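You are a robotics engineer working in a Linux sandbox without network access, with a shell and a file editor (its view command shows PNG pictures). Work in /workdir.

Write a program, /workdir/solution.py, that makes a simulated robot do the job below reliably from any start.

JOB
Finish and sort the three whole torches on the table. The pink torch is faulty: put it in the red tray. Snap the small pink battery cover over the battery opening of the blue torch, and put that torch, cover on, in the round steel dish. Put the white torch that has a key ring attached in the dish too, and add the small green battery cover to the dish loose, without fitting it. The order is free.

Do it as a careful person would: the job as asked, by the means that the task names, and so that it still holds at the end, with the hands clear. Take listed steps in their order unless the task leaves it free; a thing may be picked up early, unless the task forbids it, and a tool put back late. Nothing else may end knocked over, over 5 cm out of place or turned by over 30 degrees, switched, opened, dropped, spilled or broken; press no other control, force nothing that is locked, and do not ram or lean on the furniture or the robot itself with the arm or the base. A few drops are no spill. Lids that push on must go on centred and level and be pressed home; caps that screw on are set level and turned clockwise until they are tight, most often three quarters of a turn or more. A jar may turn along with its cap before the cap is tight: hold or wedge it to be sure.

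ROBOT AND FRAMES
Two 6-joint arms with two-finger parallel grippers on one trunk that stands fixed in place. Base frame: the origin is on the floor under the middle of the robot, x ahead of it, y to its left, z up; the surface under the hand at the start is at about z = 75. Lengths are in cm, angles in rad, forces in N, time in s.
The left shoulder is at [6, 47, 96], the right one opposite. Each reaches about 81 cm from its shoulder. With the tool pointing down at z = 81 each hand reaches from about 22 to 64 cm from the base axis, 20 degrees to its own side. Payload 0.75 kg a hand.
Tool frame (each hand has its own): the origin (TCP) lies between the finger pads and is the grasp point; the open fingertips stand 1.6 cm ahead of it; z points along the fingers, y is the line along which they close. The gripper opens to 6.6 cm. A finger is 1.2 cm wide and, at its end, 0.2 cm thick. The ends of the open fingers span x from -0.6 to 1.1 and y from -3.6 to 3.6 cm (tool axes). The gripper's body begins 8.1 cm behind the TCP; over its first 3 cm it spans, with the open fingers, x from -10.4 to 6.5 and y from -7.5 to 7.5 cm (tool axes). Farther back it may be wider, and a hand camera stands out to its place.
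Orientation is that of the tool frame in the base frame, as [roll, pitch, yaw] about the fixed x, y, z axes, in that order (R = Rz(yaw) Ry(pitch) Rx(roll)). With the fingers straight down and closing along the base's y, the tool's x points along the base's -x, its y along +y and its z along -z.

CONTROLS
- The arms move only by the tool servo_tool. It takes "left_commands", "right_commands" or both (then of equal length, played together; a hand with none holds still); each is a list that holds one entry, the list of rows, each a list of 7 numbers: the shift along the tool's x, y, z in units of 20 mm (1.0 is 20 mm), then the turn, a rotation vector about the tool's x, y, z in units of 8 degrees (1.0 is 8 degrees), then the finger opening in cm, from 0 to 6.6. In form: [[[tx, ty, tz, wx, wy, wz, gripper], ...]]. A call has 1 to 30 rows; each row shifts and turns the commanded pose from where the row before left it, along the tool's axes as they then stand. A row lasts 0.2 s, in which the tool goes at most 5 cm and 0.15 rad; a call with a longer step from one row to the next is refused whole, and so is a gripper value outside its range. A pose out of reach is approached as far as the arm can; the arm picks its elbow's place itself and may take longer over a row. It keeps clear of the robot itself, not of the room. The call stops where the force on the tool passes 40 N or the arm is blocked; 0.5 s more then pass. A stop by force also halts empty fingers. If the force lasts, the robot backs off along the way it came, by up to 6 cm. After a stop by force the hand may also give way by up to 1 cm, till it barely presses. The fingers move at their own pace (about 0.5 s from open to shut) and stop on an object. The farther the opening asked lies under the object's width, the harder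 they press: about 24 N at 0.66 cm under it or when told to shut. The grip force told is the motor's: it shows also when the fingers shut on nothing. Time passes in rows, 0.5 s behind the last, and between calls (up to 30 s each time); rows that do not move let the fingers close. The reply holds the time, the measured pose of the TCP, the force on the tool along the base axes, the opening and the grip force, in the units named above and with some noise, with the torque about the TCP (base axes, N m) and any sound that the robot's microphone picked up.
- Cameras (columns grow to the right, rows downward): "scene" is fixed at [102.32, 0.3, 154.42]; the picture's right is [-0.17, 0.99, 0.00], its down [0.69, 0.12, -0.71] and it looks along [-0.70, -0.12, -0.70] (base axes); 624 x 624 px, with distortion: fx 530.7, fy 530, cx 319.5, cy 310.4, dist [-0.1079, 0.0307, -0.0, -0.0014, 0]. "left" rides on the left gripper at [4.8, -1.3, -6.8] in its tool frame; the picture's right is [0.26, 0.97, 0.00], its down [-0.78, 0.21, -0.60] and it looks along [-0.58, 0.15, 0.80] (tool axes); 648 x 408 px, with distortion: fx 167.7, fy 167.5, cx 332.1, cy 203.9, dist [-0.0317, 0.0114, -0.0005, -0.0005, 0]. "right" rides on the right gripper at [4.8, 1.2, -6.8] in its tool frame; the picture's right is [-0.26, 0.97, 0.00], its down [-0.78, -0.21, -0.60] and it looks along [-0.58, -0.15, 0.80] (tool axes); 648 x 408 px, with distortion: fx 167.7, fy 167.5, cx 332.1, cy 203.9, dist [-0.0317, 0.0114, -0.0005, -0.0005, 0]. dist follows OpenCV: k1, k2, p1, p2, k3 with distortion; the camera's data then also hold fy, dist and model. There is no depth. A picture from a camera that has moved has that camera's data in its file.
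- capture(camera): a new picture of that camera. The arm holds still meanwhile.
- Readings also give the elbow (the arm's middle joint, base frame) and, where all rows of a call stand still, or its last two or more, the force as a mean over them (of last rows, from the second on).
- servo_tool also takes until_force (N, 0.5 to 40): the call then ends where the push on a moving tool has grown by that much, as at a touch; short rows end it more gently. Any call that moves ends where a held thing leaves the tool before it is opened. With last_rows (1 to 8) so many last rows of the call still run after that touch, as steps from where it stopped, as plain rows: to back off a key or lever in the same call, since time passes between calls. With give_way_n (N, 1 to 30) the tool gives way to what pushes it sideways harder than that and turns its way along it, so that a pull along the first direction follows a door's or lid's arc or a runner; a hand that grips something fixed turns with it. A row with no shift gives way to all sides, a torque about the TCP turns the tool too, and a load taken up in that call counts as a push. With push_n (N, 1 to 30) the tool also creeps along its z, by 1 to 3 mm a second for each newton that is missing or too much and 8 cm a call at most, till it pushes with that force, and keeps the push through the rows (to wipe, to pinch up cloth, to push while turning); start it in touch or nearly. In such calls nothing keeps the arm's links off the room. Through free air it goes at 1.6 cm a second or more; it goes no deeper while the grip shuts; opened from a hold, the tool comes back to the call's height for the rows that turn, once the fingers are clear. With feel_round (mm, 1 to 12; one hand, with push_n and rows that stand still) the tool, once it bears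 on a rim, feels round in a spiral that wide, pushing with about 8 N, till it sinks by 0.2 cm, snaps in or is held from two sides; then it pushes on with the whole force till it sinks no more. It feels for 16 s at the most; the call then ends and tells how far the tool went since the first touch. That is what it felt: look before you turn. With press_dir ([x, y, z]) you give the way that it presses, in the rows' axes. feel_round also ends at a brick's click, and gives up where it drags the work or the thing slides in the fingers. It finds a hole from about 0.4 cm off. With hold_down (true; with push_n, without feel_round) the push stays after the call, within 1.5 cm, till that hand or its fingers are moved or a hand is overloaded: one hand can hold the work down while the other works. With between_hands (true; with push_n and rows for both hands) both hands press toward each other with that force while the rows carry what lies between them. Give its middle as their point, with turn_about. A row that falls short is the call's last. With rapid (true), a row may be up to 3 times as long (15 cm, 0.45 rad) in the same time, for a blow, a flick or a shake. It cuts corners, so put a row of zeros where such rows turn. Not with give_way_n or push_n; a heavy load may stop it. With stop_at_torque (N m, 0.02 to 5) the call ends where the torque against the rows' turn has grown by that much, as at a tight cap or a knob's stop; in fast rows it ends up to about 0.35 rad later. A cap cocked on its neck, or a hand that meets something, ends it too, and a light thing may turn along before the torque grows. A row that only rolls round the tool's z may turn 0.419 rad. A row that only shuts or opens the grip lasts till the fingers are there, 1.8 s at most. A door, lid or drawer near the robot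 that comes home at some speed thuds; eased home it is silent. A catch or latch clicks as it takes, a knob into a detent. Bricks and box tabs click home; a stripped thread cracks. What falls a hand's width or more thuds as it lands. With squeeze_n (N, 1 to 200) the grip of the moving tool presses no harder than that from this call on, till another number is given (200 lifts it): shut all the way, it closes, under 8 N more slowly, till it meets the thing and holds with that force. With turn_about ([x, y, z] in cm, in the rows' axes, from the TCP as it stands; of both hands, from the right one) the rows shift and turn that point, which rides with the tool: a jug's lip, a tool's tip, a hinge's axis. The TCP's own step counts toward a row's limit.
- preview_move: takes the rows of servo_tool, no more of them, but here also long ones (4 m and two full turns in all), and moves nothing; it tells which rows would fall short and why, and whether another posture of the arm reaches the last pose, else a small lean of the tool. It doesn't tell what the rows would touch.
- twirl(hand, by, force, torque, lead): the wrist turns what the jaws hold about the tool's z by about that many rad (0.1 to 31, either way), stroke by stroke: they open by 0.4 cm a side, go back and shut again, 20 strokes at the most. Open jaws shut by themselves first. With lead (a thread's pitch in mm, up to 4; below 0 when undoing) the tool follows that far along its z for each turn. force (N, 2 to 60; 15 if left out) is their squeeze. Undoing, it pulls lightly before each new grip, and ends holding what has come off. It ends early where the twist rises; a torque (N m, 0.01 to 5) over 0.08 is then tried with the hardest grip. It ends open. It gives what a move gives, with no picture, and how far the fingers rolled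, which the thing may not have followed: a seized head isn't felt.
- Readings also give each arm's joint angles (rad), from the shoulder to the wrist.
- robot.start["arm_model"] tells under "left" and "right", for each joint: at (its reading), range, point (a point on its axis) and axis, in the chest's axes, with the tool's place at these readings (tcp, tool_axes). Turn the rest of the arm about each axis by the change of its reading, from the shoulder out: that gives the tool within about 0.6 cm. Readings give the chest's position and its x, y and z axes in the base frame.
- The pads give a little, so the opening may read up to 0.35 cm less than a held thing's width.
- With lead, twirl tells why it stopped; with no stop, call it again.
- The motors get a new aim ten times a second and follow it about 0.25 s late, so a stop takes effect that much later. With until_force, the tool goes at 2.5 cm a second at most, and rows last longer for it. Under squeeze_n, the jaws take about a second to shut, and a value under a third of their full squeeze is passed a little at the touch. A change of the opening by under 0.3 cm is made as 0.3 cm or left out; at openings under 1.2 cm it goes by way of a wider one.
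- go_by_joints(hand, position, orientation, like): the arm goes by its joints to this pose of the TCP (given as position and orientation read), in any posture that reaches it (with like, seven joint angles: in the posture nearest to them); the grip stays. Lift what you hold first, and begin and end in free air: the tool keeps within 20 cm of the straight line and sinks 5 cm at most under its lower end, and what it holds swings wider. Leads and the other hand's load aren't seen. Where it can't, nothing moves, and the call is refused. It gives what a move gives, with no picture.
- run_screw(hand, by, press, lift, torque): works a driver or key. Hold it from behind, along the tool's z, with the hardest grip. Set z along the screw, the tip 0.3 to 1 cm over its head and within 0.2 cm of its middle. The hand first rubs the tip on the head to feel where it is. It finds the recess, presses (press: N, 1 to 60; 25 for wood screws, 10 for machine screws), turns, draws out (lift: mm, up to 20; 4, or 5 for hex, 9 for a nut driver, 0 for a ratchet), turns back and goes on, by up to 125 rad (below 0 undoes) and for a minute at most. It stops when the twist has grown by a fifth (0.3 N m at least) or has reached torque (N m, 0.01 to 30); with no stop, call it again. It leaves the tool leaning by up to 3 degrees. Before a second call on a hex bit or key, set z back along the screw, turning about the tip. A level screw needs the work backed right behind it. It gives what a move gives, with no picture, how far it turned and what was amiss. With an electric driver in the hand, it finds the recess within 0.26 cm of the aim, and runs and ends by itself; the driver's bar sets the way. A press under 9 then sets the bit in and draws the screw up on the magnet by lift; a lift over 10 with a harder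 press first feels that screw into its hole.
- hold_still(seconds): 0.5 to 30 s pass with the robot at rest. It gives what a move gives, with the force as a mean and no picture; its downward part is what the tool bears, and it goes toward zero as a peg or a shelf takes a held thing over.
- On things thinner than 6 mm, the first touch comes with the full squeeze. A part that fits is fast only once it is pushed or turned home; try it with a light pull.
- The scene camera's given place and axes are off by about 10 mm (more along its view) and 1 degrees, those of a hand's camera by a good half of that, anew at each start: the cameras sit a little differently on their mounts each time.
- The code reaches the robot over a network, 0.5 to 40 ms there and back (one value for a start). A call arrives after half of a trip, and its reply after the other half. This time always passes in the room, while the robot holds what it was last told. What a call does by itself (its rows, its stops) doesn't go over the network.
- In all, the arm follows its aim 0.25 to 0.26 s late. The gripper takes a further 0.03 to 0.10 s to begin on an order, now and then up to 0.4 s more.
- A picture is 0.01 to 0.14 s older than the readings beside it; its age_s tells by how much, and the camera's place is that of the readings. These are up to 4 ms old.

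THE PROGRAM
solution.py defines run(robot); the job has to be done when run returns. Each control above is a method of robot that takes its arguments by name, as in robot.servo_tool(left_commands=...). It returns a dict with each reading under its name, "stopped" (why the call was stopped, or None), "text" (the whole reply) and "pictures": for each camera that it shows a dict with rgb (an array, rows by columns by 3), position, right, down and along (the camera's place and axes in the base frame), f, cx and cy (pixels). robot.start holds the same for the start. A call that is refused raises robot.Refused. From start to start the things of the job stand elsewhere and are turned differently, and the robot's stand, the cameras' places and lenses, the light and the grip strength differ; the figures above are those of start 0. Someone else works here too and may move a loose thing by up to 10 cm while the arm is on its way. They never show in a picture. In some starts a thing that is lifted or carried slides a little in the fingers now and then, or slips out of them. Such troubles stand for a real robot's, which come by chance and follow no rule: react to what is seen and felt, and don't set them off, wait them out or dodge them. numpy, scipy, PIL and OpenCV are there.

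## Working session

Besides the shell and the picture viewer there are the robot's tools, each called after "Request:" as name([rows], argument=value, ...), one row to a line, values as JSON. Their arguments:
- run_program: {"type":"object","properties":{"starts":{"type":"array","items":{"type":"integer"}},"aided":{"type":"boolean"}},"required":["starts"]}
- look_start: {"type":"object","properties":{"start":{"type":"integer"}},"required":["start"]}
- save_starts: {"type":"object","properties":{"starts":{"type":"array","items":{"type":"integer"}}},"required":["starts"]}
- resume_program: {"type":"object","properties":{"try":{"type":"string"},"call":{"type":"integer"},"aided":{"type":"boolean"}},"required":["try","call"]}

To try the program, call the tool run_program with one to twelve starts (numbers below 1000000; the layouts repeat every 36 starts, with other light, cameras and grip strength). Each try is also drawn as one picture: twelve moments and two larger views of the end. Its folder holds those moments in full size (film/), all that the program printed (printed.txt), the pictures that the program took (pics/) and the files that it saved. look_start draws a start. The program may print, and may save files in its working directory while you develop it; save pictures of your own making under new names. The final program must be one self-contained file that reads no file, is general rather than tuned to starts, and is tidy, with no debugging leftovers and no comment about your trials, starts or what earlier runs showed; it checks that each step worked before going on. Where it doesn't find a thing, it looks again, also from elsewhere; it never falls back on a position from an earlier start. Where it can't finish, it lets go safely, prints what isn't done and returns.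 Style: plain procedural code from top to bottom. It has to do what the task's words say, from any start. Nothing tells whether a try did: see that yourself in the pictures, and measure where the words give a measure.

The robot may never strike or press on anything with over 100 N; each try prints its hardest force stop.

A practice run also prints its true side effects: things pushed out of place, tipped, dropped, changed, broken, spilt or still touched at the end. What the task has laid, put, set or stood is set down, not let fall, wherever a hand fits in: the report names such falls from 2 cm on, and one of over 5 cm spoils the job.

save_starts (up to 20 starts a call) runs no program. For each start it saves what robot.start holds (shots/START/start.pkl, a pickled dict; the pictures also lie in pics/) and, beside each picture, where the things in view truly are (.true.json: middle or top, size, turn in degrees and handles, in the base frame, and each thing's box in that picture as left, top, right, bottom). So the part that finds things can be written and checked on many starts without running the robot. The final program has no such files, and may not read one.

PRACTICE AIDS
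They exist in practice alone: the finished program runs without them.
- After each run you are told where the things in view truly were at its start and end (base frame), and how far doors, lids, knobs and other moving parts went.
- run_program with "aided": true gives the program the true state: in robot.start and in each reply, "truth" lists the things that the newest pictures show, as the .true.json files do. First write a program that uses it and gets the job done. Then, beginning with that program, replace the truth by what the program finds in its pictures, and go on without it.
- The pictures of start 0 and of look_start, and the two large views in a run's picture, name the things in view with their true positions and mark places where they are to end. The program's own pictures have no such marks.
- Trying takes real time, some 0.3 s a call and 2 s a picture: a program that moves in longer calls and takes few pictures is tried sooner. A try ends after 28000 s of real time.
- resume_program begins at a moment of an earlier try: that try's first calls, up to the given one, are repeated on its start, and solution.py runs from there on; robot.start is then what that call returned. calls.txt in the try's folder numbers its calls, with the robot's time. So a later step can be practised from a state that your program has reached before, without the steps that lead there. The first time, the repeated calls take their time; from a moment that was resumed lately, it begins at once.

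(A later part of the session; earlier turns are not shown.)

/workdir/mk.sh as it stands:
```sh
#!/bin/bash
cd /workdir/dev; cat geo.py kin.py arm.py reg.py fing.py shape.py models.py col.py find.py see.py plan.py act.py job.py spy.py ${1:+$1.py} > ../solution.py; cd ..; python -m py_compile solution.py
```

Request:
run_program(starts=[3024,3025,3026,3027,3028,3029,3030,3031,3032,3033,3034,3035])

```text
start 3024: the program ran to its end; ended at 556 s after 289 calls; force stops 0; side effects: none; picture: runs/097_start3024/film.png
truly, at the start (base frame, cm): torch middle [47.0, 13.6, 76.5], turned 27.0 degrees; red reject tray middle [25.6, 23.2, 76.7], turned 152.0 degrees; covered torch middle [24.8, 6.5, 76.5], turned -31.0 degrees; steel parts dish middle [41.7, -13.1, 76.7], turned -73.0 degrees; battery cover middle [21.7, -24.2, 75.2], turned 134.0 degrees; torch middle [64.9, -22.9, 76.2], turned -69.0 degrees; index card middle [51.0, -57.0, 75.1], turned 90.0 degrees; battery cover middle [35.0, 10.0, 75.2], turned 90.0 degrees; microfibre cloth middle [29.8, -66.3, 75.3], its own corners [[40.6, -76.5, 75.3], [40.1, -56.1, 75.3], [19.5, -56.5, 75.3], [20.0, -76.9, 75.4]], 100% lying open; hair tie middle [66.7, -36.2, 81.1], turned 90.0 degrees; tuck box lid middle [67.0, -37.0, 80.4], turned to -0.0 degrees (shut 0.0, open 150.0); sponge middle [64.5, -56.0, 76.6]; tuck box middle [66.7, -37.0, 77.7], turned 90.0 degrees; ink pad middle [54.0, -72.0, 75.8], turned 90.0 degrees; tumbler lid middle [78.7, -31.6, 92.5], turned 90.0 degrees; rubber stamp middle [65.0, -73.0, 78.9], turned 90.0 degrees
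truly, at the end (base frame, cm): torch middle [27.1, 25.5, 76.6], turned 145.0 degrees; red reject tray middle [25.6, 23.2, 76.7], turned 152.0 degrees; covered torch middle [42.2, -13.8, 76.6], turned 49.0 degrees; steel parts dish middle [41.8, -12.6, 76.7], turned -72.0 degrees; torch middle [40.2, -10.6, 76.6], turned -133.0 degrees; battery cover middle [40.3, -13.3, 76.8], turned 49.0 degrees; microfibre cloth middle [29.8, -66.3, 75.3], its own corners [[40.6, -76.5, 75.3], [40.1, -56.1, 75.3], [19.5, -56.5, 75.3], [20.0, -76.9, 75.4]], 100% lying open; torch button middle [39.0, -10.4, 76.3], slid to -0.0 (shut 0.0, open 0.1); index card middle [51.0, -57.0, 75.1], turned 90.0 degrees; hair tie middle [66.7, -36.2, 81.1], turned 90.0 degrees; tuck box lid middle [67.0, -37.0, 80.4], turned to -0.0 degrees (shut 0.0, open 150.0); mating upper half middle [57.0, 13.8, 75.7], turned 41.0 degrees
truly, parts that move: tuck box lid turns from 0 (shut) to 150 (open) degrees: -0 at the start, -0 to -0 on the way, -0 at the end; press lever turns from 0 (shut) to 100 (open) degrees: -0 at the start, -0 to -0 on the way, -0 at the end; screwdriver direction slider slides from 0 (shut) to 7 (open) mm: 0 at the start, 0 to 0 on the way, 0 at the end; press ram slides from 0 (shut) to 52 (open) mm: -0 at the start, -0 to -0 on the way, -0 at the end; module switch slides from 0 (shut) to 0 (open) mm: -0 at the start, -0 to -0 on the way, -0 at the end; torch button slides from 0 (shut) to 1 (open) mm: -0 at the start, -0 to -0 on the way, -0 at the end

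start 3025: the program ran to its end; ended at 473 s after 251 calls; force stops 0; side effects: none; picture: runs/097_start3025/film.png
truly, at the start (base frame, cm): torch middle [44.3, -4.1, 76.5], turned 104.0 degrees; red reject tray middle [36.6, 19.6, 76.7], turned -25.0 degrees; covered torch middle [26.1, -21.1, 76.5], turned 177.0 degrees; steel parts dish middle [44.5, -27.9, 76.7], turned 110.0 degrees; battery cover middle [33.1, -21.7, 75.2], turned 172.0 degrees; torch middle [64.9, -32.9, 76.2], turned -69.0 degrees; battery cover middle [35.0, 0.0, 75.2], turned 90.0 degrees; hair tie middle [66.7, -46.2, 81.1], turned 90.0 degrees; tuck box lid middle [67.0, -47.0, 80.4], turned to -0.0 degrees (shut 0.0, open 150.0); tuck box middle [66.7, -47.0, 77.7], turned 90.0 degrees; tumbler lid middle [78.7, -41.6, 92.5], turned 90.0 degrees; index card middle [51.0, -67.0, 75.1], turned 90.0 degrees; mating upper half middle [57.0, 3.8, 75.7], turned 41.0 degrees; drinking tumbler middle [78.7, -41.6, 83.4], turned 90.0 degrees; lower shell middle [58.5, -0.1, 75.7], turned 71.0 degrees; sponge middle [64.5, -66.0, 76.6]
truly, at the end (base frame, cm): torch middle [34.3, 18.1, 76.6], turned 126.0 degrees; red reject tray middle [36.6, 19.6, 76.7], turned -25.0 degrees; covered torch middle [44.4, -29.4, 76.6], turned 37.0 degrees; steel parts dish middle [44.5, -27.9, 76.7], turned 110.0 degrees; torch middle [43.6, -25.7, 76.6], turned -150.0 degrees; press lever middle [53.9, 41.2, 100.2], turned to -0.0 degrees (shut 0.0, open 100.0); battery cover middle [42.6, -28.5, 77.0], turned 36.0 degrees; press ram middle [59.0, 37.0, 91.0], slid to -0.0 (shut 0.0, open 5.2); hair tie middle [66.7, -46.2, 81.1], turned 90.0 degrees
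truly, parts that move: tuck box lid turns from 0 (shut) to 150 (open) degrees: -0 at the start, -0 to -0 on the way, -0 at the end; press lever turns from 0 (shut) to 100 (open) degrees: -0 at the start, -0 to -0 on the way, -0 at the end; press ram slides from 0 (shut) to 52 (open) mm: -0 at the start, -0 to -0 on the way, -0 at the end; screwdriver direction slider slides from 0 (shut) to 7 (open) mm: 0 at the start, 0 to 0 on the way, 0 at the end; screwdriver run key slides from 0 (shut) to 2 (open) mm: -0 at the start, -0 to -0 on the way, -0 at the end; torch button slides from 0 (shut) to 1 (open) mm: -0 at the start, -0 to -0 on the way, -0 at the end

start 3026: the program ran to its end; ended at 546 s after 284 calls; force stops 0; side effects: none; picture: runs/097_start3026/film.png
truly, at the start (base frame, cm): torch middle [41.8, 1.5, 76.5], turned -125.0 degrees; red reject tray middle [33.0, 27.9, 76.7], turned 164.0 degrees; covered torch middle [32.5, 1.1, 76.5], turned 34.0 degrees; steel parts dish middle [49.8, -17.5, 76.7], turned 13.0 degrees; battery cover middle [37.1, -26.3, 75.2], turned -37.0 degrees; torch middle [64.9, -22.9, 76.2], turned -69.0 degrees; battery cover middle [35.0, 10.0, 75.2], turned 90.0 degrees; hair tie middle [66.7, -36.2, 81.1], turned 90.0 degrees; light module middle [58.1, -2.0, 75.5], turned -96.0 degrees; light module middle [62.0, -5.9, 75.5], turned -80.0 degrees; tuck box lid middle [67.0, -37.0, 80.4], turned to -0.0 degrees (shut 0.0, open 150.0); light module middle [67.7, -10.7, 75.7], turned -17.0 degrees; tuck box middle [66.7, -37.0, 77.7], turned 90.0 degrees; light module middle [62.3, -0.5, 75.7], turned 59.0 degrees; light module middle [58.4, 3.9, 75.7], turned -131.0 degrees; tumbler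 lid middle [78.7, -31.6, 92.5], turned 90.0 degrees
truly, at the end (base frame, cm): torch middle [33.4, 27.7, 76.9], turned -45.0 degrees; red reject tray middle [33.0, 27.9, 76.7], turned 164.0 degrees; covered torch middle [50.5, -18.3, 76.6], turned 45.0 degrees; steel parts dish middle [49.8, -17.5, 76.7], turned 13.0 degrees; battery cover middle [49.3, -17.1, 75.6], turned 37.0 degrees; torch middle [48.2, -15.3, 76.6], turned -135.0 degrees; press lever middle [53.9, 51.2, 100.2], turned to -0.0 degrees (shut 0.0, open 100.0); press ram middle [59.0, 47.0, 91.0], slid to -0.0 (shut 0.0, open 5.2); battery cover middle [48.6, -17.7, 76.4], turned 45.0 degrees; microfibre cloth middle [29.8, -66.3, 75.3], its own corners [[40.6, -76.5, 75.3], [40.1, -56.1, 75.3], [19.5, -56.5, 75.3], [20.0, -76.9, 75.4]], 100% lying open; index card middle [51.0, -57.0, 75.1], turned 90.0 degrees; hair tie middle [66.7, -36.2, 81.1], turned 90.0 degrees
truly, parts that move: tuck box lid turns from 0 (shut) to 150 (open) degrees: -0 at the start, -0 to -0 on the way, -0 at the end; press lever turns from 0 (shut) to 100 (open) degrees: -0 at the start, -0 to -0 on the way, -0 at the end; press ram slides from 0 (shut) to 52 (open) mm: -0 at the start, -0 to -0 on the way, -0 at the end; screwdriver direction slider slides from 0 (shut) to 7 (open) mm: 0 at the start, 0 to 0 on the way, 0 at the end; module switch slides from 0 (shut) to 0 (open) mm: -0 at the start, -0 to -0 on the way, -0 at the end; torch button slides from 0 (shut) to 1 (open) mm: -0 at the start, -0 to -0 on the way, -0 at the end

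start 3027: the program ran to its end; ended at 486 s after 247 calls; force stops 0; side effects: battery cover was let fall 2 cm into its place; picture: runs/097_start3027/film.png
truly, at the start (base frame, cm): torch middle [53.2, 15.4, 76.5], turned -9.0 degrees; red reject tray middle [38.5, 29.1, 76.7], turned 147.0 degrees; covered torch middle [27.9, 3.1, 76.5], turned 164.0 degrees; steel parts dish middle [50.3, -14.0, 76.7], turned -81.0 degrees; battery cover middle [43.9, -30.7, 75.2], turned 20.0 degrees; torch middle [69.9, -27.8, 76.2], turned -69.0 degrees; battery cover middle [40.0, 5.0, 75.2], turned 90.0 degrees; mating upper half middle [62.0, 8.8, 75.7], turned 41.0 degrees; lower shell middle [63.5, 4.9, 75.7], turned 71.0 degrees; light module middle [63.4, -1.1, 75.7], turned -131.0 degrees; press lever middle [58.9, 46.2, 100.2], turned to -0.0 degrees (shut 0.0, open 100.0); light module middle [63.1, -6.9, 75.5], turned -96.0 degrees; mating upper half middle [68.0, 4.4, 75.7], turned -166.0 degrees; light module middle [66.6, -2.7, 75.7], turned -106.0 degrees; press ram middle [64.0, 42.0, 91.0], slid to -0.0 (shut 0.0, open 5.2)
truly, at the end (base frame, cm): torch middle [38.3, 26.8, 76.6], turned -3.0 degrees; red reject tray middle [38.5, 29.1, 76.7], turned 147.0 degrees; covered torch middle [51.6, -15.8, 76.9], turned 44.0 degrees; steel parts dish middle [50.3, -14.0, 76.7], turned -81.0 degrees; battery cover middle [50.4, -12.2, 75.6], turned 93.0 degrees; torch middle [49.3, -12.7, 76.9], turned 32.0 degrees; press lever middle [58.9, 46.2, 100.2], turned to -0.0 degrees (shut 0.0, open 100.0); battery cover middle [51.4, -16.6, 78.8], turned 44.0 degrees; press ram middle [64.0, 42.0, 91.0], slid to -0.0 (shut 0.0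, open 5.2); screw jar middle [51.0, 61.0, 78.0], turned 90.0 degrees; microfibre cloth middle [34.8, -71.3, 75.3], its own corners [[45.7, -81.5, 75.3], [45.2, -61.0, 75.3], [24.6, -61.5, 75.3], [25.1, -81.9, 75.4]], 100% lying open; index card middle [56.0, -62.0, 75.1], turned 90.0 degrees
truly, parts that move: press lever turns from 0 (shut) to 100 (open) degrees: -0 at the start, -0 to -0 on the way, -0 at the end; press ram slides from 0 (shut) to 52 (open) mm: -0 at the start, -0 to -0 on the way, -0 at the end; screwdriver direction slider slides from 0 (shut) to 7 (open) mm: 0 at the start, 0 to 0 on the way, 0 at the end; tuck box lid turns from 0 (shut) to 150 (open) degrees: -0 at the start, -0 to -0 on the way, -0 at the end; torch button slides from 0 (shut) to 1 (open) mm: -0 at the start, -0 to -0 on the way, -0 at the end
The green cover has slipped out of the fingers.

start 3028: the program ran to its end; ended at 527 s after 305 calls; force stops 0; side effects: none; picture: runs/097_start3028/film.png
truly, at the start (base frame, cm): torch middle [47.4, 20.1, 76.5], turned -119.0 degrees; red reject tray middle [31.9, 35.6, 76.7], turned -26.0 degrees; covered torch middle [28.8, -13.3, 76.5], turned -148.0 degrees; steel parts dish middle [49.4, -12.9, 76.7], turned -7.0 degrees; battery cover middle [25.3, -21.4, 75.2], turned 85.0 degrees; torch middle [64.9, -22.9, 76.2], turned -69.0 degrees; battery cover middle [35.0, 10.0, 75.2], turned 90.0 degrees; mating upper half middle [57.0, 13.8, 75.7], turned 41.0 degrees; lower shell middle [58.5, 9.9, 75.7], turned 71.0 degrees; light module middle [58.4, 3.9, 75.7], turned -131.0 degrees; light module middle [58.1, -2.0, 75.5], turned -96.0 degrees; light module middle [61.6, 2.3, 75.7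], turned -106.0 degrees; mating upper half middle [63.0, 9.3, 75.7], turned -166.0 degrees; light module middle [62.3, -0.5, 75.7], turned 59.0 degrees; mating upper half middle [64.1, 6.3, 75.9], turned 112.0 degrees; mating upper half middle [64.9, 13.5, 75.5], turned 161.0 degrees
truly, at the end (base frame, cm): torch middle [31.0, 33.2, 76.6], turned -26.0 degrees; red reject tray middle [31.9, 35.6, 76.7], turned -26.0 degrees; covered torch middle [50.5, -13.6, 76.7], turned 48.0 degrees; steel parts dish middle [49.4, -12.9, 76.7], turned -8.0 degrees; torch middle [48.7, -10.9, 76.8], turned -135.0 degrees; press lever middle [53.9, 51.2, 100.2], turned to -0.0 degrees (shut 0.0, open 100.0); press ram middle [59.0, 47.0, 91.0], slid to -0.0 (shut 0.0, open 5.2); microfibre cloth middle [29.8, -66.3, 75.3], its own corners [[40.6, -76.5, 75.3], [40.1, -56.1, 75.3], [19.5, -56.5, 75.3], [20.0, -76.9, 75.4]], 100% lying open; battery cover middle [48.8, -13.3, 77.7], turned 48.0 degrees; index card middle [51.0, -57.0, 75.1], turned 90.0 degrees; screw jar middle [46.0, 66.0, 78.0], turned 90.0 degrees; hair tie middle [66.7, -36.2, 81.1], turned 90.0 degrees; tuck box lid middle [67.0, -37.0, 80.4], turned to -0.0 degrees (shut 0.0, open 150.0); mating upper half middle [57.0, 13.8, 75.7], turned 41.0 degrees
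truly, parts that move: press lever turns from 0 (shut) to 100 (open) degrees: -0 at the start, -0 to -0 on the way, -0 at the end; press ram slides from 0 (shut) to 52 (open) mm: -0 at the start, -0 to -0 on the way, -0 at the end; screwdriver direction slider slides from 0 (shut) to 7 (open) mm: 0 at the start, 0 to 0 on the way, 0 at the end; tuck box lid turns from 0 (shut) to 150 (open) degrees: -0 at the start, -0 to -0 on the way, -0 at the end; torch button slides from 0 (shut) to 1 (open) mm: -0 at the start, -0 to -0 on the way, -0 at the end

start 3029: the program ran to its end; ended at 528 s after 276 calls; force stops 0; side effects: none; picture: runs/097_start3029/film.png
truly, at the start (base frame, cm): torch middle [45.6, -5.5, 76.5], turned -179.0 degrees; red reject tray middle [31.3, 23.2, 76.7], turned 168.0 degrees; covered torch middle [25.7, -4.7, 76.5], turned -99.0 degrees; steel parts dish middle [39.9, -19.5, 76.7], turned 26.0 degrees; battery cover middle [25.2, -20.5, 75.2], turned 40.0 degrees; torch middle [59.9, -32.9, 76.2], turned -69.0 degrees; battery cover middle [30.0, 0.0, 75.2], turned 90.0 degrees; mating upper half middle [52.0, 3.8, 75.7], turned 41.0 degrees; lower shell middle [53.5, -0.1, 75.7], turned 71.0 degrees; light module middle [53.4, -6.1, 75.7], turned -131.0 degrees; light module middle [53.1, -12.0, 75.5], turned -96.0 degrees; mating upper half middle [58.0, -0.7, 75.7], turned -166.0 degrees; light module middle [56.6, -7.7, 75.7], turned -106.0 degrees; mating upper half middle [59.1, -3.7, 75.9], turned 112.0 degrees; mating upper half middle [59.9, 3.5, 75.5], turned 161.0 degrees; light module middle [57.3, -10.5, 75.7], turned 59.0 degrees
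truly, at the end (base frame, cm): torch middle [32.9, 24.1, 76.6], turned -53.0 degrees; red reject tray middle [31.3, 23.2, 76.7], turned 168.0 degrees; covered torch middle [40.5, -20.5, 76.8], turned -139.0 degrees; steel parts dish middle [40.0, -19.3, 76.7], turned 25.0 degrees; torch middle [39.3, -17.6, 76.6], turned -138.0 degrees; battery cover middle [40.3, -19.1, 78.2], turned -138.0 degrees; hair tie middle [61.7, -46.2, 81.1], turned 90.0 degrees; tuck box lid middle [62.0, -47.0, 80.4], turned to -0.0 degrees (shut 0.0, open 150.0); tuck box middle [61.7, -47.0, 77.7], turned 90.0 degrees; index card middle [46.0, -67.0, 75.1], turned 90.0 degrees; light module middle [53.1, -12.0, 75.5], turned -96.0 degrees; light module middle [57.0, -15.9, 75.5], turned -80.0 degrees
truly, parts that move: press ram slides from 0 (shut) to 52 (open) mm: -0 at the start, -0 to -0 on the way, -0 at the end; screwdriver direction slider slides from 0 (shut) to 7 (open) mm: 0 at the start, 0 to 0 on the way, 0 at the end; screwdriver run key slides from 0 (shut) to 2 (open) mm: -0 at the start, -0 to -0 on the way, -0 at the end; press lever turns from 0 (shut) to 100 (open) degrees: -0 at the start, -0 to -0 on the way, -0 at the end; tuck box lid turns from 0 (shut) to 150 (open) degrees: -0 at the start, -0 to -0 on the way, -0 at the end; torch button slides from 0 (shut) to 1 (open) mm: -0 at the start, -0 to -0 on the way, -0 at the end

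start 3030: the program ran to its end; ended at 563 s after 284 calls; force stops 0; side effects: none; picture: runs/097_start3030/film.png
truly, at the start (base frame, cm): torch middle [42.4, -2.0, 76.5], turned -31.0 degrees; red reject tray middle [39.8, 24.6, 76.7], turned -28.0 degrees; covered torch middle [26.7, 1.2, 76.5], turned -16.0 degrees; steel parts dish middle [50.5, -24.6, 76.7], turned 79.0 degrees; battery cover middle [38.0, -17.8, 75.2], turned -100.0 degrees; torch middle [64.9, -32.9, 76.2], turned -69.0 degrees; battery cover middle [35.0, 0.0, 75.2], turned 90.0 degrees; mating upper half middle [57.0, 3.8, 75.7], turned 41.0 degrees; press ram middle [59.0, 37.0, 91.0], slid to -0.0 (shut 0.0, open 5.2); lower shell middle [58.5, -0.1, 75.7], turned 71.0 degrees; press lever middle [53.9, 41.2, 100.2], turned to -0.0 degrees (shut 0.0, open 100.0); light module middle [58.4, -6.1, 75.7], turned -131.0 degrees; mating upper half middle [64.9, 3.5, 75.5], turned 161.0 degrees; mating upper half middle [63.0, -0.7, 75.7], turned -166.0 degrees; light module middle [58.1, -12.0, 75.5], turned -96.0 degrees; mating upper half middle [68.5, 2.8, 77.5], turned 119.0 degrees
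truly, at the end (base frame, cm): torch middle [40.7, 24.3, 76.9], turned -16.0 degrees; red reject tray middle [39.8, 24.6, 76.7], turned -28.0 degrees; covered torch middle [51.8, -26.6, 76.9], turned 46.0 degrees; steel parts dish middle [50.5, -24.6, 76.7], turned 79.0 degrees; torch middle [50.1, -23.9, 76.8], turned 31.0 degrees; press lever middle [53.9, 41.2, 100.2], turned to -0.0 degrees (shut 0.0, open 100.0); press ram middle [59.0, 37.0, 91.0], slid to -0.0 (shut 0.0, open 5.2); battery cover middle [50.8, -26.7, 78.7], turned 45.0 degrees; screw jar middle [46.0, 56.0, 78.0], turned 90.0 degrees; hair tie middle [66.7, -46.2, 81.1], turned 90.0 degrees
truly, parts that move: press ram slides from 0 (shut) to 52 (open) mm: -0 at the start, -0 to -0 on the way, -0 at the end; press lever turns from 0 (shut) to 100 (open) degrees: -0 at the start, -0 to -0 on the way, -0 at the end; screwdriver direction slider slides from 0 (shut) to 7 (open) mm: 0 at the start, 0 to 0 on the way, 0 at the end; screwdriver run key slides from 0 (shut) to 2 (open) mm: -0 at the start, -0 to -0 on the way, -0 at the end; tuck box lid turns from 0 (shut) to 150 (open) degrees: -0 at the start, -0 to -0 on the way, -0 at the end; torch button slides from 0 (shut) to 1 (open) mm: -0 at the start, -0 to -0 on the way, -0 at the end; module switch slides from 0 (shut) to 0 (open) mm: -0 at the start, -0 to -0 on the way, -0 at the end

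start 3031: the program ran to its end; ended at 546 s after 269 calls; force stops 0; side effects: none; picture: runs/097_start3031/film.png
truly, at the start (base frame, cm): torch middle [40.0, -0.7, 76.5], turned -109.0 degrees; red reject tray middle [26.3, 26.4, 76.7], turned -47.0 degrees; covered torch middle [25.8, -19.2, 76.5], turned 4.0 degrees; steel parts dish middle [37.9, -17.0, 76.7], turned -161.0 degrees; battery cover middle [33.2, -27.7, 75.2], turned -134.0 degrees; torch middle [59.9, -27.9, 76.2], turned -69.0 degrees; battery cover middle [30.0, 5.0, 75.2], turned 90.0 degrees; hair tie middle [61.7, -41.2, 81.1], turned 90.0 degrees; tuck box lid middle [62.0, -42.0, 80.4], turned to -0.0 degrees (shut 0.0, open 150.0); index card middle [46.0, -62.0, 75.1], turned 90.0 degrees; tuck box middle [61.7, -42.0, 77.7], turned 90.0 degrees; sponge middle [59.5, -61.0, 76.6]; tumbler lid middle [73.7, -36.6, 92.5], turned 90.0 degrees; mating upper half middle [52.0, 8.8, 75.7], turned 41.0 degrees; lower shell middle [53.5, 4.9, 75.7], turned 71.0 degrees; light module middle [53.4, -1.1, 75.7], turned -131.0 degrees
truly, at the end (base frame, cm): torch middle [28.1, 28.2, 76.6], turned -53.0 degrees; red reject tray middle [26.3, 26.4, 76.7], turned -48.0 degrees; covered torch middle [38.3, -18.0, 76.7], turned -140.0 degrees; steel parts dish middle [37.9, -16.9, 76.7], turned -161.0 degrees; torch middle [36.9, -15.1, 76.7], turned -142.0 degrees; press lever middle [48.9, 46.2, 100.2], turned to -0.0 degrees (shut 0.0, open 100.0); press ram middle [54.0, 42.0, 91.0], slid to -0.0 (shut 0.0, open 5.2); battery cover middle [38.1, -16.4, 78.0], turned -141.0 degrees; hair tie middle [61.7, -41.2, 81.1], turned 90.0 degrees; tuck box lid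 middle [62.0, -42.0, 80.4], turned to -0.0 degrees (shut 0.0, open 150.0); index card middle [46.0, -62.0, 75.1], turned 90.0 degrees; tuck box middle [61.7, -42.0, 77.7], turned 90.0 degrees; microfibre cloth middle [24.8, -71.3, 75.3], its own corners [[35.6, -81.5, 75.3], [35.1, -61.1, 75.3], [14.5, -61.5, 75.3], [15.0, -81.9, 75.4]], 100% lying open; mating upper half middle [52.0, 8.8, 75.7], turned 41.0 degrees
truly, parts that move: tuck box lid turns from 0 (shut) to 150 (open) degrees: -0 at the start, -0 to -0 on the way, -0 at the end; press lever turns from 0 (shut) to 100 (open) degrees: -0 at the start, -0 to -0 on the way, -0 at the end; press ram slides from 0 (shut) to 52 (open) mm: -0 at the start, -0 to -0 on the way, -0 at the end; screwdriver direction slider slides from 0 (shut) to 7 (open) mm: 0 at the start, 0 to 0 on the way, 0 at the end; screwdriver run key slides from 0 (shut) to 2 (open) mm: -0 at the start, -0 to -0 on the way, -0 at the end; module switch slides from 0 (shut) to 0 (open) mm: -0 at the start, -0 to -0 on the way, -0 at the end; torch button slides from 0 (shut) to 1 (open) mm: -0 at the start, -0 to -0 on the way, -0 at the end

start 3032: the program ran to its end; ended at 909 s after 471 calls; force stops 0; side effects: none; picture: runs/097_start3032/film.png
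truly, at the start (base frame, cm): torch middle [42.1, 8.3, 76.5], turned 111.0 degrees; red reject tray middle [35.3, 32.2, 76.7], turned 95.0 degrees; covered torch middle [22.9, -1.1, 76.5], turned 20.0 degrees; steel parts dish middle [40.3, -9.6, 76.7], turned 71.0 degrees; battery cover middle [30.0, -37.7, 75.2], turned 2.0 degrees; torch middle [59.9, -27.9, 76.2], turned -69.0 degrees; battery cover middle [30.0, 5.0, 75.2], turned 90.0 degrees; mating upper half middle [52.0, 8.8, 75.7], turned 41.0 degrees; lower shell middle [53.5, 4.9, 75.7], turned 71.0 degrees; light module middle [53.4, -1.1, 75.7], turned -131.0 degrees; press lever middle [48.9, 46.2, 100.2], turned to -0.0 degrees (shut 0.0, open 100.0); mating upper half middle [58.0, 4.3, 75.7], turned -166.0 degrees; light module middle [53.1, -7.0, 75.5], turned -96.0 degrees; light module middle [57.0, -10.9, 75.5], turned -80.0 degrees; mating upper half middle [59.9, 8.5, 75.5], turned 161.0 degrees; press ram middle [54.0, 42.0, 91.0], slid to -0.0 (shut 0.0, open 5.2)
truly, at the end (base frame, cm): torch middle [33.8, 30.4, 76.6], turned 147.0 degrees; red reject tray middle [35.3, 32.2, 76.7], turned 95.0 degrees; covered torch middle [41.4, -10.8, 76.7], turned 61.0 degrees; steel parts dish middle [40.3, -9.6, 76.7], turned 71.0 degrees; torch middle [39.2, -8.4, 76.7], turned -121.0 degrees; press lever middle [48.9, 46.2, 100.2], turned to -0.0 degrees (shut 0.0, open 100.0); press ram middle [54.0, 42.0, 91.0], slid to -0.0 (shut 0.0, open 5.2); battery cover middle [39.6, -10.9, 77.8], turned 61.0 degrees; torch button middle [37.9, -8.4, 76.8], slid to -0.0 (shut 0.0, open 0.1); hair tie middle [61.7, -41.2, 81.1], turned 90.0 degrees; index card middle [46.0, -62.0, 75.1], turned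 90.0 degrees; tuck box lid middle [62.0, -42.0, 80.4], turned to -0.0 degrees (shut 0.0, open 150.0); tuck box middle [61.7, -42.0, 77.7], turned 90.0 degrees; microfibre cloth middle [24.8, -71.3, 75.3], its own corners [[35.6, -81.5, 75.3], [35.1, -61.1, 75.3], [14.5, -61.5, 75.3], [15.0, -81.9, 75.4]], 100% lying open; mating upper half middle [52.0, 8.8, 75.7], turned 41.0 degrees
truly, parts that move: press lever turns from 0 (shut) to 100 (open) degrees: -0 at the start, -0 to -0 on the way, -0 at the end; press ram slides from 0 (shut) to 52 (open) mm: -0 at the start, -0 to -0 on the way, -0 at the end; screwdriver direction slider slides from 0 (shut) to 7 (open) mm: 0 at the start, 0 to 0 on the way, 0 at the end; screwdriver run key slides from 0 (shut) to 2 (open) mm: -0 at the start, -0 to -0 on the way, -0 at the end; tuck box lid turns from 0 (shut) to 150 (open) degrees: -0 at the start, -0 to -0 on the way, -0 at the end; torch button slides from 0 (shut) to 1 (open) mm: -0 at the start, -0 to -0 on the way, -0 at the end; module switch slides from 0 (shut) to 0 (open) mm: -0 at the start, -0 to -0 on the way, -0 at the end

start 3033: the program ran to its end; ended at 433 s after 227 calls; force stops 0; side effects: none; picture: runs/097_start3033/film.png
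truly, at the start (base frame, cm): torch middle [43.5, 10.0, 76.5], turned 60.0 degrees; red reject tray middle [38.0, 25.3, 76.7], turned 36.0 degrees; covered torch middle [36.8, -17.0, 76.5], turned 109.0 degrees; steel parts dish middle [50.3, -19.1, 76.7], turned -76.0 degrees; battery cover middle [26.9, -25.1, 75.2], turned -110.0 degrees; torch middle [64.9, -27.9, 76.2], turned -69.0 degrees; battery cover middle [35.0, 5.0, 75.2], turned 90.0 degrees; mating upper half middle [57.0, 8.8, 75.7], turned 41.0 degrees; lower shell middle [58.5, 4.9, 75.7], turned 71.0 degrees; light module middle [58.4, -1.1, 75.7], turned -131.0 degrees; light module middle [58.1, -7.0, 75.5], turned -96.0 degrees; mating upper half middle [63.0, 4.3, 75.7], turned -166.0 degrees; light module middle [61.6, -2.7, 75.7], turned -106.0 degrees; mating upper half middle [64.1, 1.3, 75.9], turned 112.0 degrees; mating upper half middle [64.9, 8.5, 75.5], turned 161.0 degrees; light module middle [62.3, -5.5, 75.7], turned 59.0 degrees
truly, at the end (base frame, cm): torch middle [38.9, 29.0, 77.0], turned 155.0 degrees; red reject tray middle [38.0, 25.3, 76.7], turned 36.0 degrees; covered torch middle [51.3, -20.0, 76.6], turned 30.0 degrees; steel parts dish middle [50.3, -19.1, 76.7], turned -76.0 degrees; torch middle [49.2, -17.1, 76.8], turned 13.0 degrees; press lever middle [53.9, 46.2, 100.2], turned to -0.0 degrees (shut 0.0, open 100.0); press ram middle [59.0, 42.0, 91.0], slid to -0.0 (shut 0.0, open 5.2); battery cover middle [49.6, -19.0, 77.0], turned 30.0 degrees; screw jar middle [46.0, 61.0, 78.0], turned 90.0 degrees; microfibre cloth middle [29.8, -71.3, 75.3], its own corners [[40.6, -81.5, 75.3], [40.1, -61.1, 75.3], [19.5, -61.5, 75.3], [20.0, -81.9, 75.4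]], 100% lying open; index card middle [51.0, -62.0, 75.1], turned 90.0 degrees; hair tie middle [66.7, -41.2, 81.1], turned 90.0 degrees; tuck box lid middle [67.0, -42.0, 80.4], turned to -0.0 degrees (shut 0.0, open 150.0)
truly, parts that move: press lever turns from 0 (shut) to 100 (open) degrees: -0 at the start, -0 to -0 on the way, -0 at the end; press ram slides from 0 (shut) to 52 (open) mm: -0 at the start, -0 to -0 on the way, -0 at the end; screwdriver direction slider slides from 0 (shut) to 7 (open) mm: 0 at the start, 0 to 0 on the way, 0 at the end; screwdriver run key slides from 0 (shut) to 2 (open) mm: -0 at the start, -0 to -0 on the way, -0 at the end; tuck box lid turns from 0 (shut) to 150 (open) degrees: -0 at the start, -0 to -0 on the way, -0 at the end; torch button slides from 0 (shut) to 1 (open) mm: -0 at the start, -0 to -0 on the way, -0 at the end; module switch slides from 0 (shut) to 0 (open) mm: -0 at the start, -0 to -0 on the way, -0 at the end

start 3034: the program ran to its end; ended at 589 s after 289 calls; force stops 1, the hardest at 40 N; side effects: none; picture: runs/097_start3034/film.png
truly, at the start (base frame, cm): torch middle [48.9, 16.7, 76.5], turned -113.0 degrees; red reject tray middle [28.2, 13.0, 76.7], turned -1.0 degrees; covered torch middle [40.4, 4.0, 76.5], turned -76.0 degrees; steel parts dish middle [44.2, -8.5, 76.7], turned -82.0 degrees; battery cover middle [26.5, -7.7, 75.2], turned -135.0 degrees; torch middle [64.9, -22.9, 76.2], turned -69.0 degrees; battery cover middle [35.0, 10.0, 75.2], turned 90.0 degrees; mating upper half middle [57.0, 13.8, 75.7], turned 41.0 degrees; lower shell middle [58.5, 9.9, 75.7], turned 71.0 degrees; light module middle [58.4, 3.9, 75.7], turned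 -131.0 degrees; light module middle [58.1, -2.0, 75.5], turned -96.0 degrees; mating upper half middle [63.0, 9.3, 75.7], turned -166.0 degrees; light module middle [62.0, -5.9, 75.5], turned -80.0 degrees; mating upper half middle [64.9, 13.5, 75.5], turned 161.0 degrees; light module middle [61.6, 2.3, 75.7], turned -106.0 degrees; mating upper half middle [64.1, 6.3, 75.9], turned 112.0 degrees
truly, at the end (base frame, cm): torch middle [25.8, 11.7, 76.6], turned -60.0 degrees; red reject tray middle [27.1, 13.3, 76.7], turned -2.0 degrees; covered torch middle [45.4, -9.0, 76.6], turned 44.0 degrees; steel parts dish middle [44.2, -8.5, 76.7], turned -82.0 degrees; battery cover middle [44.0, -8.3, 75.6], turned -134.0 degrees; torch middle [43.1, -6.3, 76.7], turned -135.0 degrees; press ram middle [59.0, 47.0, 91.0], slid to -0.0 (shut 0.0, open 5.2); microfibre cloth middle [29.8, -66.3, 75.3], its own corners [[40.6, -76.5, 75.3], [40.1, -56.1, 75.3], [19.5, -56.5, 75.3], [20.0, -76.9, 75.4]], 100% lying open; index card middle [51.0, -57.0, 75.1], turned 90.0 degrees; battery cover middle [43.5, -8.4, 76.8], turned 44.0 degrees; torch button middle [41.9, -6.0, 76.9], slid to -0.0 (shut 0.0, open 0.1); hair tie middle [66.7, -36.2, 81.1], turned 90.0 degrees; tuck box lid middle [67.0, -37.0, 80.4], turned to -0.0 degrees (shut 0.0, open 150.0)
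truly, parts that move: press ram slides from 0 (shut) to 52 (open) mm: -0 at the start, -0 to -0 on the way, -0 at the end; tuck box lid turns from 0 (shut) to 150 (open) degrees: -0 at the start, -0 to -0 on the way, -0 at the end; screwdriver direction slider slides from 0 (shut) to 7 (open) mm: 0 at the start, 0 to 0 on the way, 0 at the end; press lever turns from 0 (shut) to 100 (open) degrees: -0 at the start, -0 to -0 on the way, -0 at the end; torch button slides from 0 (shut) to 1 (open) mm: -0 at the start, -0 to -0 on the way, -0 at the end; module switch slides from 0 (shut) to 0 (open) mm: -0 at the start, -0 to -0 on the way, -0 at the end

start 3035: the program ran to its end; ended at 490 s after 253 calls; force stops 0; side effects: none; picture: runs/097_start3035/film.png
truly, at the start (base frame, cm): torch middle [46.9, 2.9, 76.5], turned -101.0 degrees; red reject tray middle [42.3, 31.0, 76.7], turned 85.0 degrees; covered torch middle [26.0, -10.5, 76.5], turned -133.0 degrees; steel parts dish middle [49.1, -26.0, 76.7], turned 170.0 degrees; battery cover middle [32.1, -13.7, 75.2], turned -76.0 degrees; torch middle [69.9, -27.9, 76.2], turned -69.0 degrees; battery cover middle [40.0, 5.0, 75.2], turned 90.0 degrees; mating upper half middle [62.0, 8.8, 75.7], turned 41.0 degrees; lower shell middle [63.5, 4.9, 75.7], turned 71.0 degrees; hair tie middle [71.7, -41.2, 81.1], turned 90.0 degrees; light module middle [63.4, -1.1, 75.7], turned -131.0 degrees; tuck box lid middle [72.0, -42.0, 80.4], turned to -0.0 degrees (shut 0.0, open 150.0); light module middle [63.1, -7.0, 75.5], turned -96.0 degrees; light module middle [67.0, -10.9, 75.5], turned -80.0 degrees; light module middle [66.6, -2.7, 75.7], turned -106.0 degrees; tuck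 box middle [71.7, -42.0, 77.7], turned 90.0 degrees
truly, at the end (base frame, cm): torch middle [43.2, 32.3, 76.6], turned -26.0 degrees; red reject tray middle [42.3, 31.0, 76.7], turned 85.0 degrees; covered torch middle [50.2, -26.7, 76.7], turned 37.0 degrees; steel parts dish middle [49.1, -26.0, 76.7], turned 170.0 degrees; torch middle [48.2, -24.4, 76.7], turned 27.0 degrees; press lever middle [58.9, 46.2, 100.2], turned to -0.0 degrees (shut 0.0, open 100.0); battery cover middle [48.6, -26.1, 77.9], turned 37.0 degrees; press ram middle [64.0, 42.0, 91.0], slid to -0.0 (shut 0.0, open 5.2); screw jar middle [51.0, 61.0, 78.0], turned 90.0 degrees; microfibre cloth middle [34.8, -71.3, 75.3], its own corners [[45.6, -81.5, 75.3], [45.1, -61.1, 75.3], [24.5, -61.5, 75.3], [25.0, -81.9, 75.4]], 100% lying open; index card middle [56.0, -62.0, 75.1], turned 90.0 degrees
truly, parts that move: tuck box lid turns from 0 (shut) to 150 (open) degrees: -0 at the start, -0 to -0 on the way, -0 at the end; press lever turns from 0 (shut) to 100 (open) degrees: -0 at the start, -0 to -0 on the way, -0 at the end; press ram slides from 0 (shut) to 52 (open) mm: -0 at the start, -0 to -0 on the way, -0 at the end; screwdriver direction slider slides from 0 (shut) to 7 (open) mm: 0 at the start, 0 to 0 on the way, 0 at the end; torch button slides from 0 (shut) to 1 (open) mm: -0 at the start, -0 to -0 on the way, -0 at the end
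```

```bash
cd /workdir && for s in $(seq 3024 3035); do echo "$s: $(cat runs/097_start$s/printed.txt 2>/dev/null | tr '\n' ' ')"; done; grep -n -i -E "stop|force" runs/097_start3034/calls.txt | head; head -5 runs/097_start3034/calls.txt; cat tmp/seq.py; cat tmp/endv.py; cat tmp/dishv.py
```

```text
3024: 
3025: 
3026: 
3027: The green cover has slipped out of the fingers. 
3028: 
3029: 
3030: 
3031: 
3032: 
3033: 
3034: 
3035: 
1 4.2 s servo_tool
2 8.3 s servo_tool
3 13.8 s servo_tool
4 15.2 s servo_tool
5 15.2 s capture
import sys,json; sys.path.insert(0,'tmp')
from o import *
# usage: seq.py run from to [cols]: the program's own pictures in order, small
d=sys.argv[1]; ims=[]
for f in sorted(glob.glob('runs/'+d+'/pics/*.png'),key=lambda f:int(f.split('/')[-1].split('_')[0])):
    n=int(f.split('/')[-1].split('_')[0])
    if not int(sys.argv[2])<=n<=int(sys.argv[3]): continue
    if 'scene' in f:
        s=make_view(dict(json.load(open(f[:-3]+'json')),rgb=cv2.imread(f)[...,::-1])); pt=np.array([38,-8,75.])
        b=crop(s,s['rgb'],pt,s['lens'][0,0]*55/np.linalg.norm(s['pose'][:3,3]-pt),190)
    else: b=cv2.resize(cv2.imread(f)[20:300,192:472],(190,190),interpolation=cv2.INTER_AREA)
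    cv2.putText(b,f.split('/')[-1][:5],(2,14),0,0.5,(0,255,255),1); ims.append(b)
mont(ims,10)
import sys,json; sys.path.insert(0,'tmp')
from o import *
# usage: endv.py batch  -> per run: hand picture over the dish before the last torch goes in; last scene crop of the dish
ims=[]
for d in sorted(glob.glob('runs/%s_*'%sys.argv[1])):
    if len(sys.argv)>2 and d[-4:] not in sys.argv[2:]: continue
    fs=sorted(glob.glob(d+'/pics/*.png'),key=lambda f:int(f.split('/')[-1].split('_')[0]))
    def load(f):
        return make_view(dict(json.load(open(f[:-3]+'json')),rgb=cv2.imread(f)[...,::-1]))
    hands=[f for f in fs if 'scene' not in f]; sc=[f for f in fs if 'scene' in f]
    T=make_things(); s=load(sc[-1]); r=search(s,T['dish'],(46,-15),(20,25)); pt=r[0][1][:3,3]+[0,0,1.5] if r else [47,-18,76]
    h=[f for f in hands if 'right' in f][-2]
    a=cv2.imread(h)[0:260,190:490]; a=cv2.resize(a,(300,260))[...,::-1]; a=np.vstack([a,np.zeros((40,300,3),np.uint8)])
    b=crop(s,s['rgb'],pt,s['lens'][0,0]*18/np.linalg.norm(s['pose'][:3,3]-pt),300)[...,::-1]
    o=np.ascontiguousarray(np.hstack([a,b])); cv2.putText(o,d[-4:],(2,285),0,0.7,(0,255,255),2); ims.append(o[...,::-1].copy())
mont(ims,3)
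import sys,json; sys.path.insert(0,'tmp')
from o import *
# usage: dishv.py run x y ... -> every scene picture of that run, cropped at x,y
ims=[]; a=sys.argv[1:]
for d,x,y in zip(a[::3],a[1::3],a[2::3]):
    fs=sorted(glob.glob('runs/'+d+'/pics/*scene.png'),key=lambda f:int(f.split('/')[-1].split('_')[0])); last=None
    for f in fs:
        s=make_view(dict(json.load(open(f[:-3]+'json')),rgb=cv2.imread(f)[...,::-1])); pt=np.array([float(x),float(y),76.5])
        b=crop(s,s['rgb'],pt,s['lens'][0,0]*20/np.linalg.norm(s['pose'][:3,3]-pt),200)
        if last is not None and (np.abs(b.astype(int)-last).max(-1)>35).sum()<150: continue
        last=b.astype(int); cv2.putText(b,d[-4:]+' '+f.split('/')[-1][:3],(2,14),0,0.5,(0,255,255),1); ims.append(b)
mont(ims,8)
```

View /workdir/runs/097_start3034/film.png

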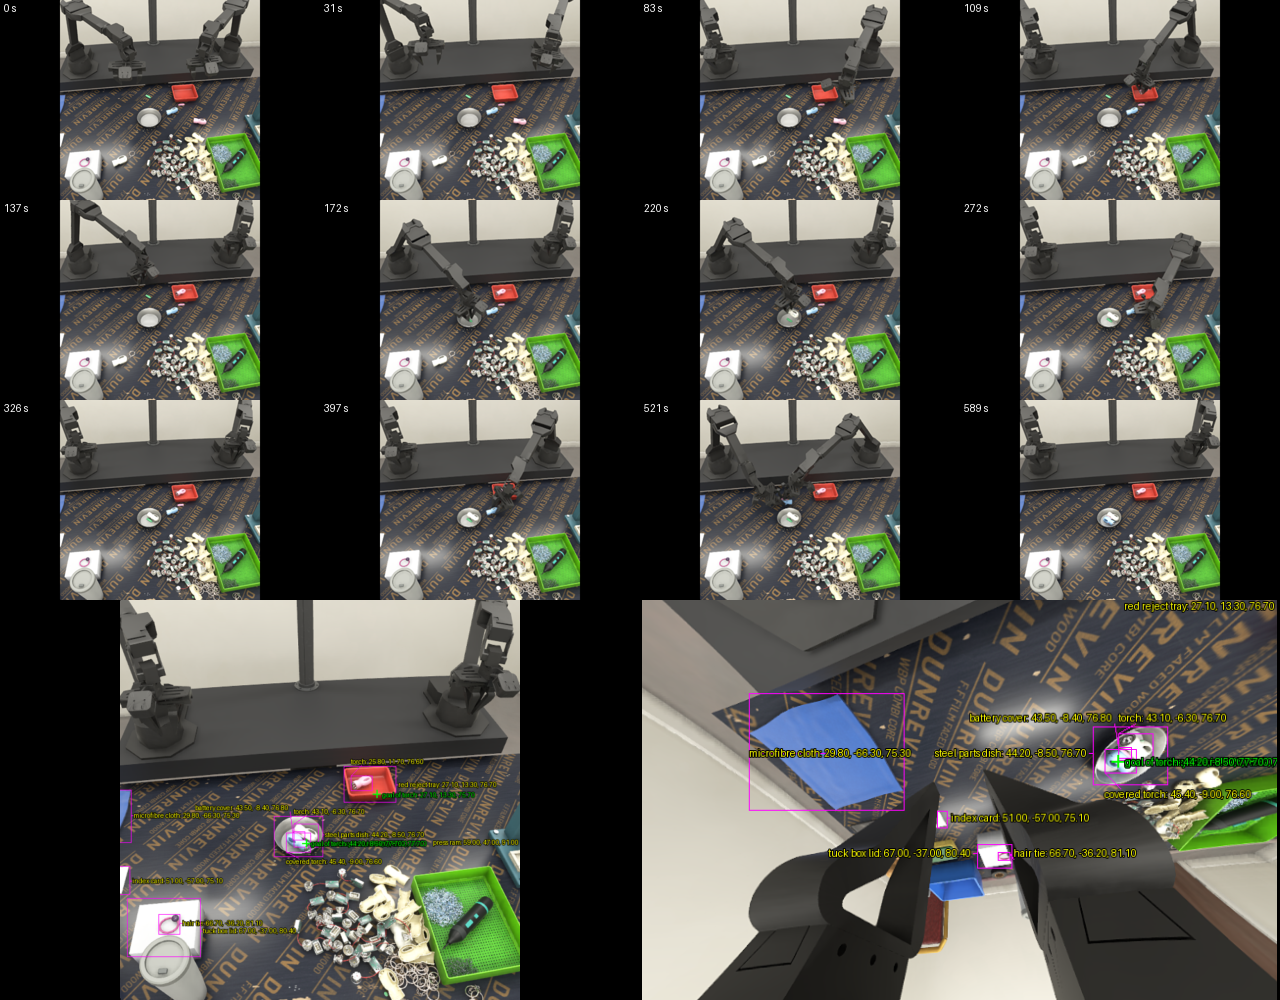

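```bash
cd /workdir && python tmp/seq.py 097_start3034 95 215 && ./mk.sh
```

```text
(no output)
```

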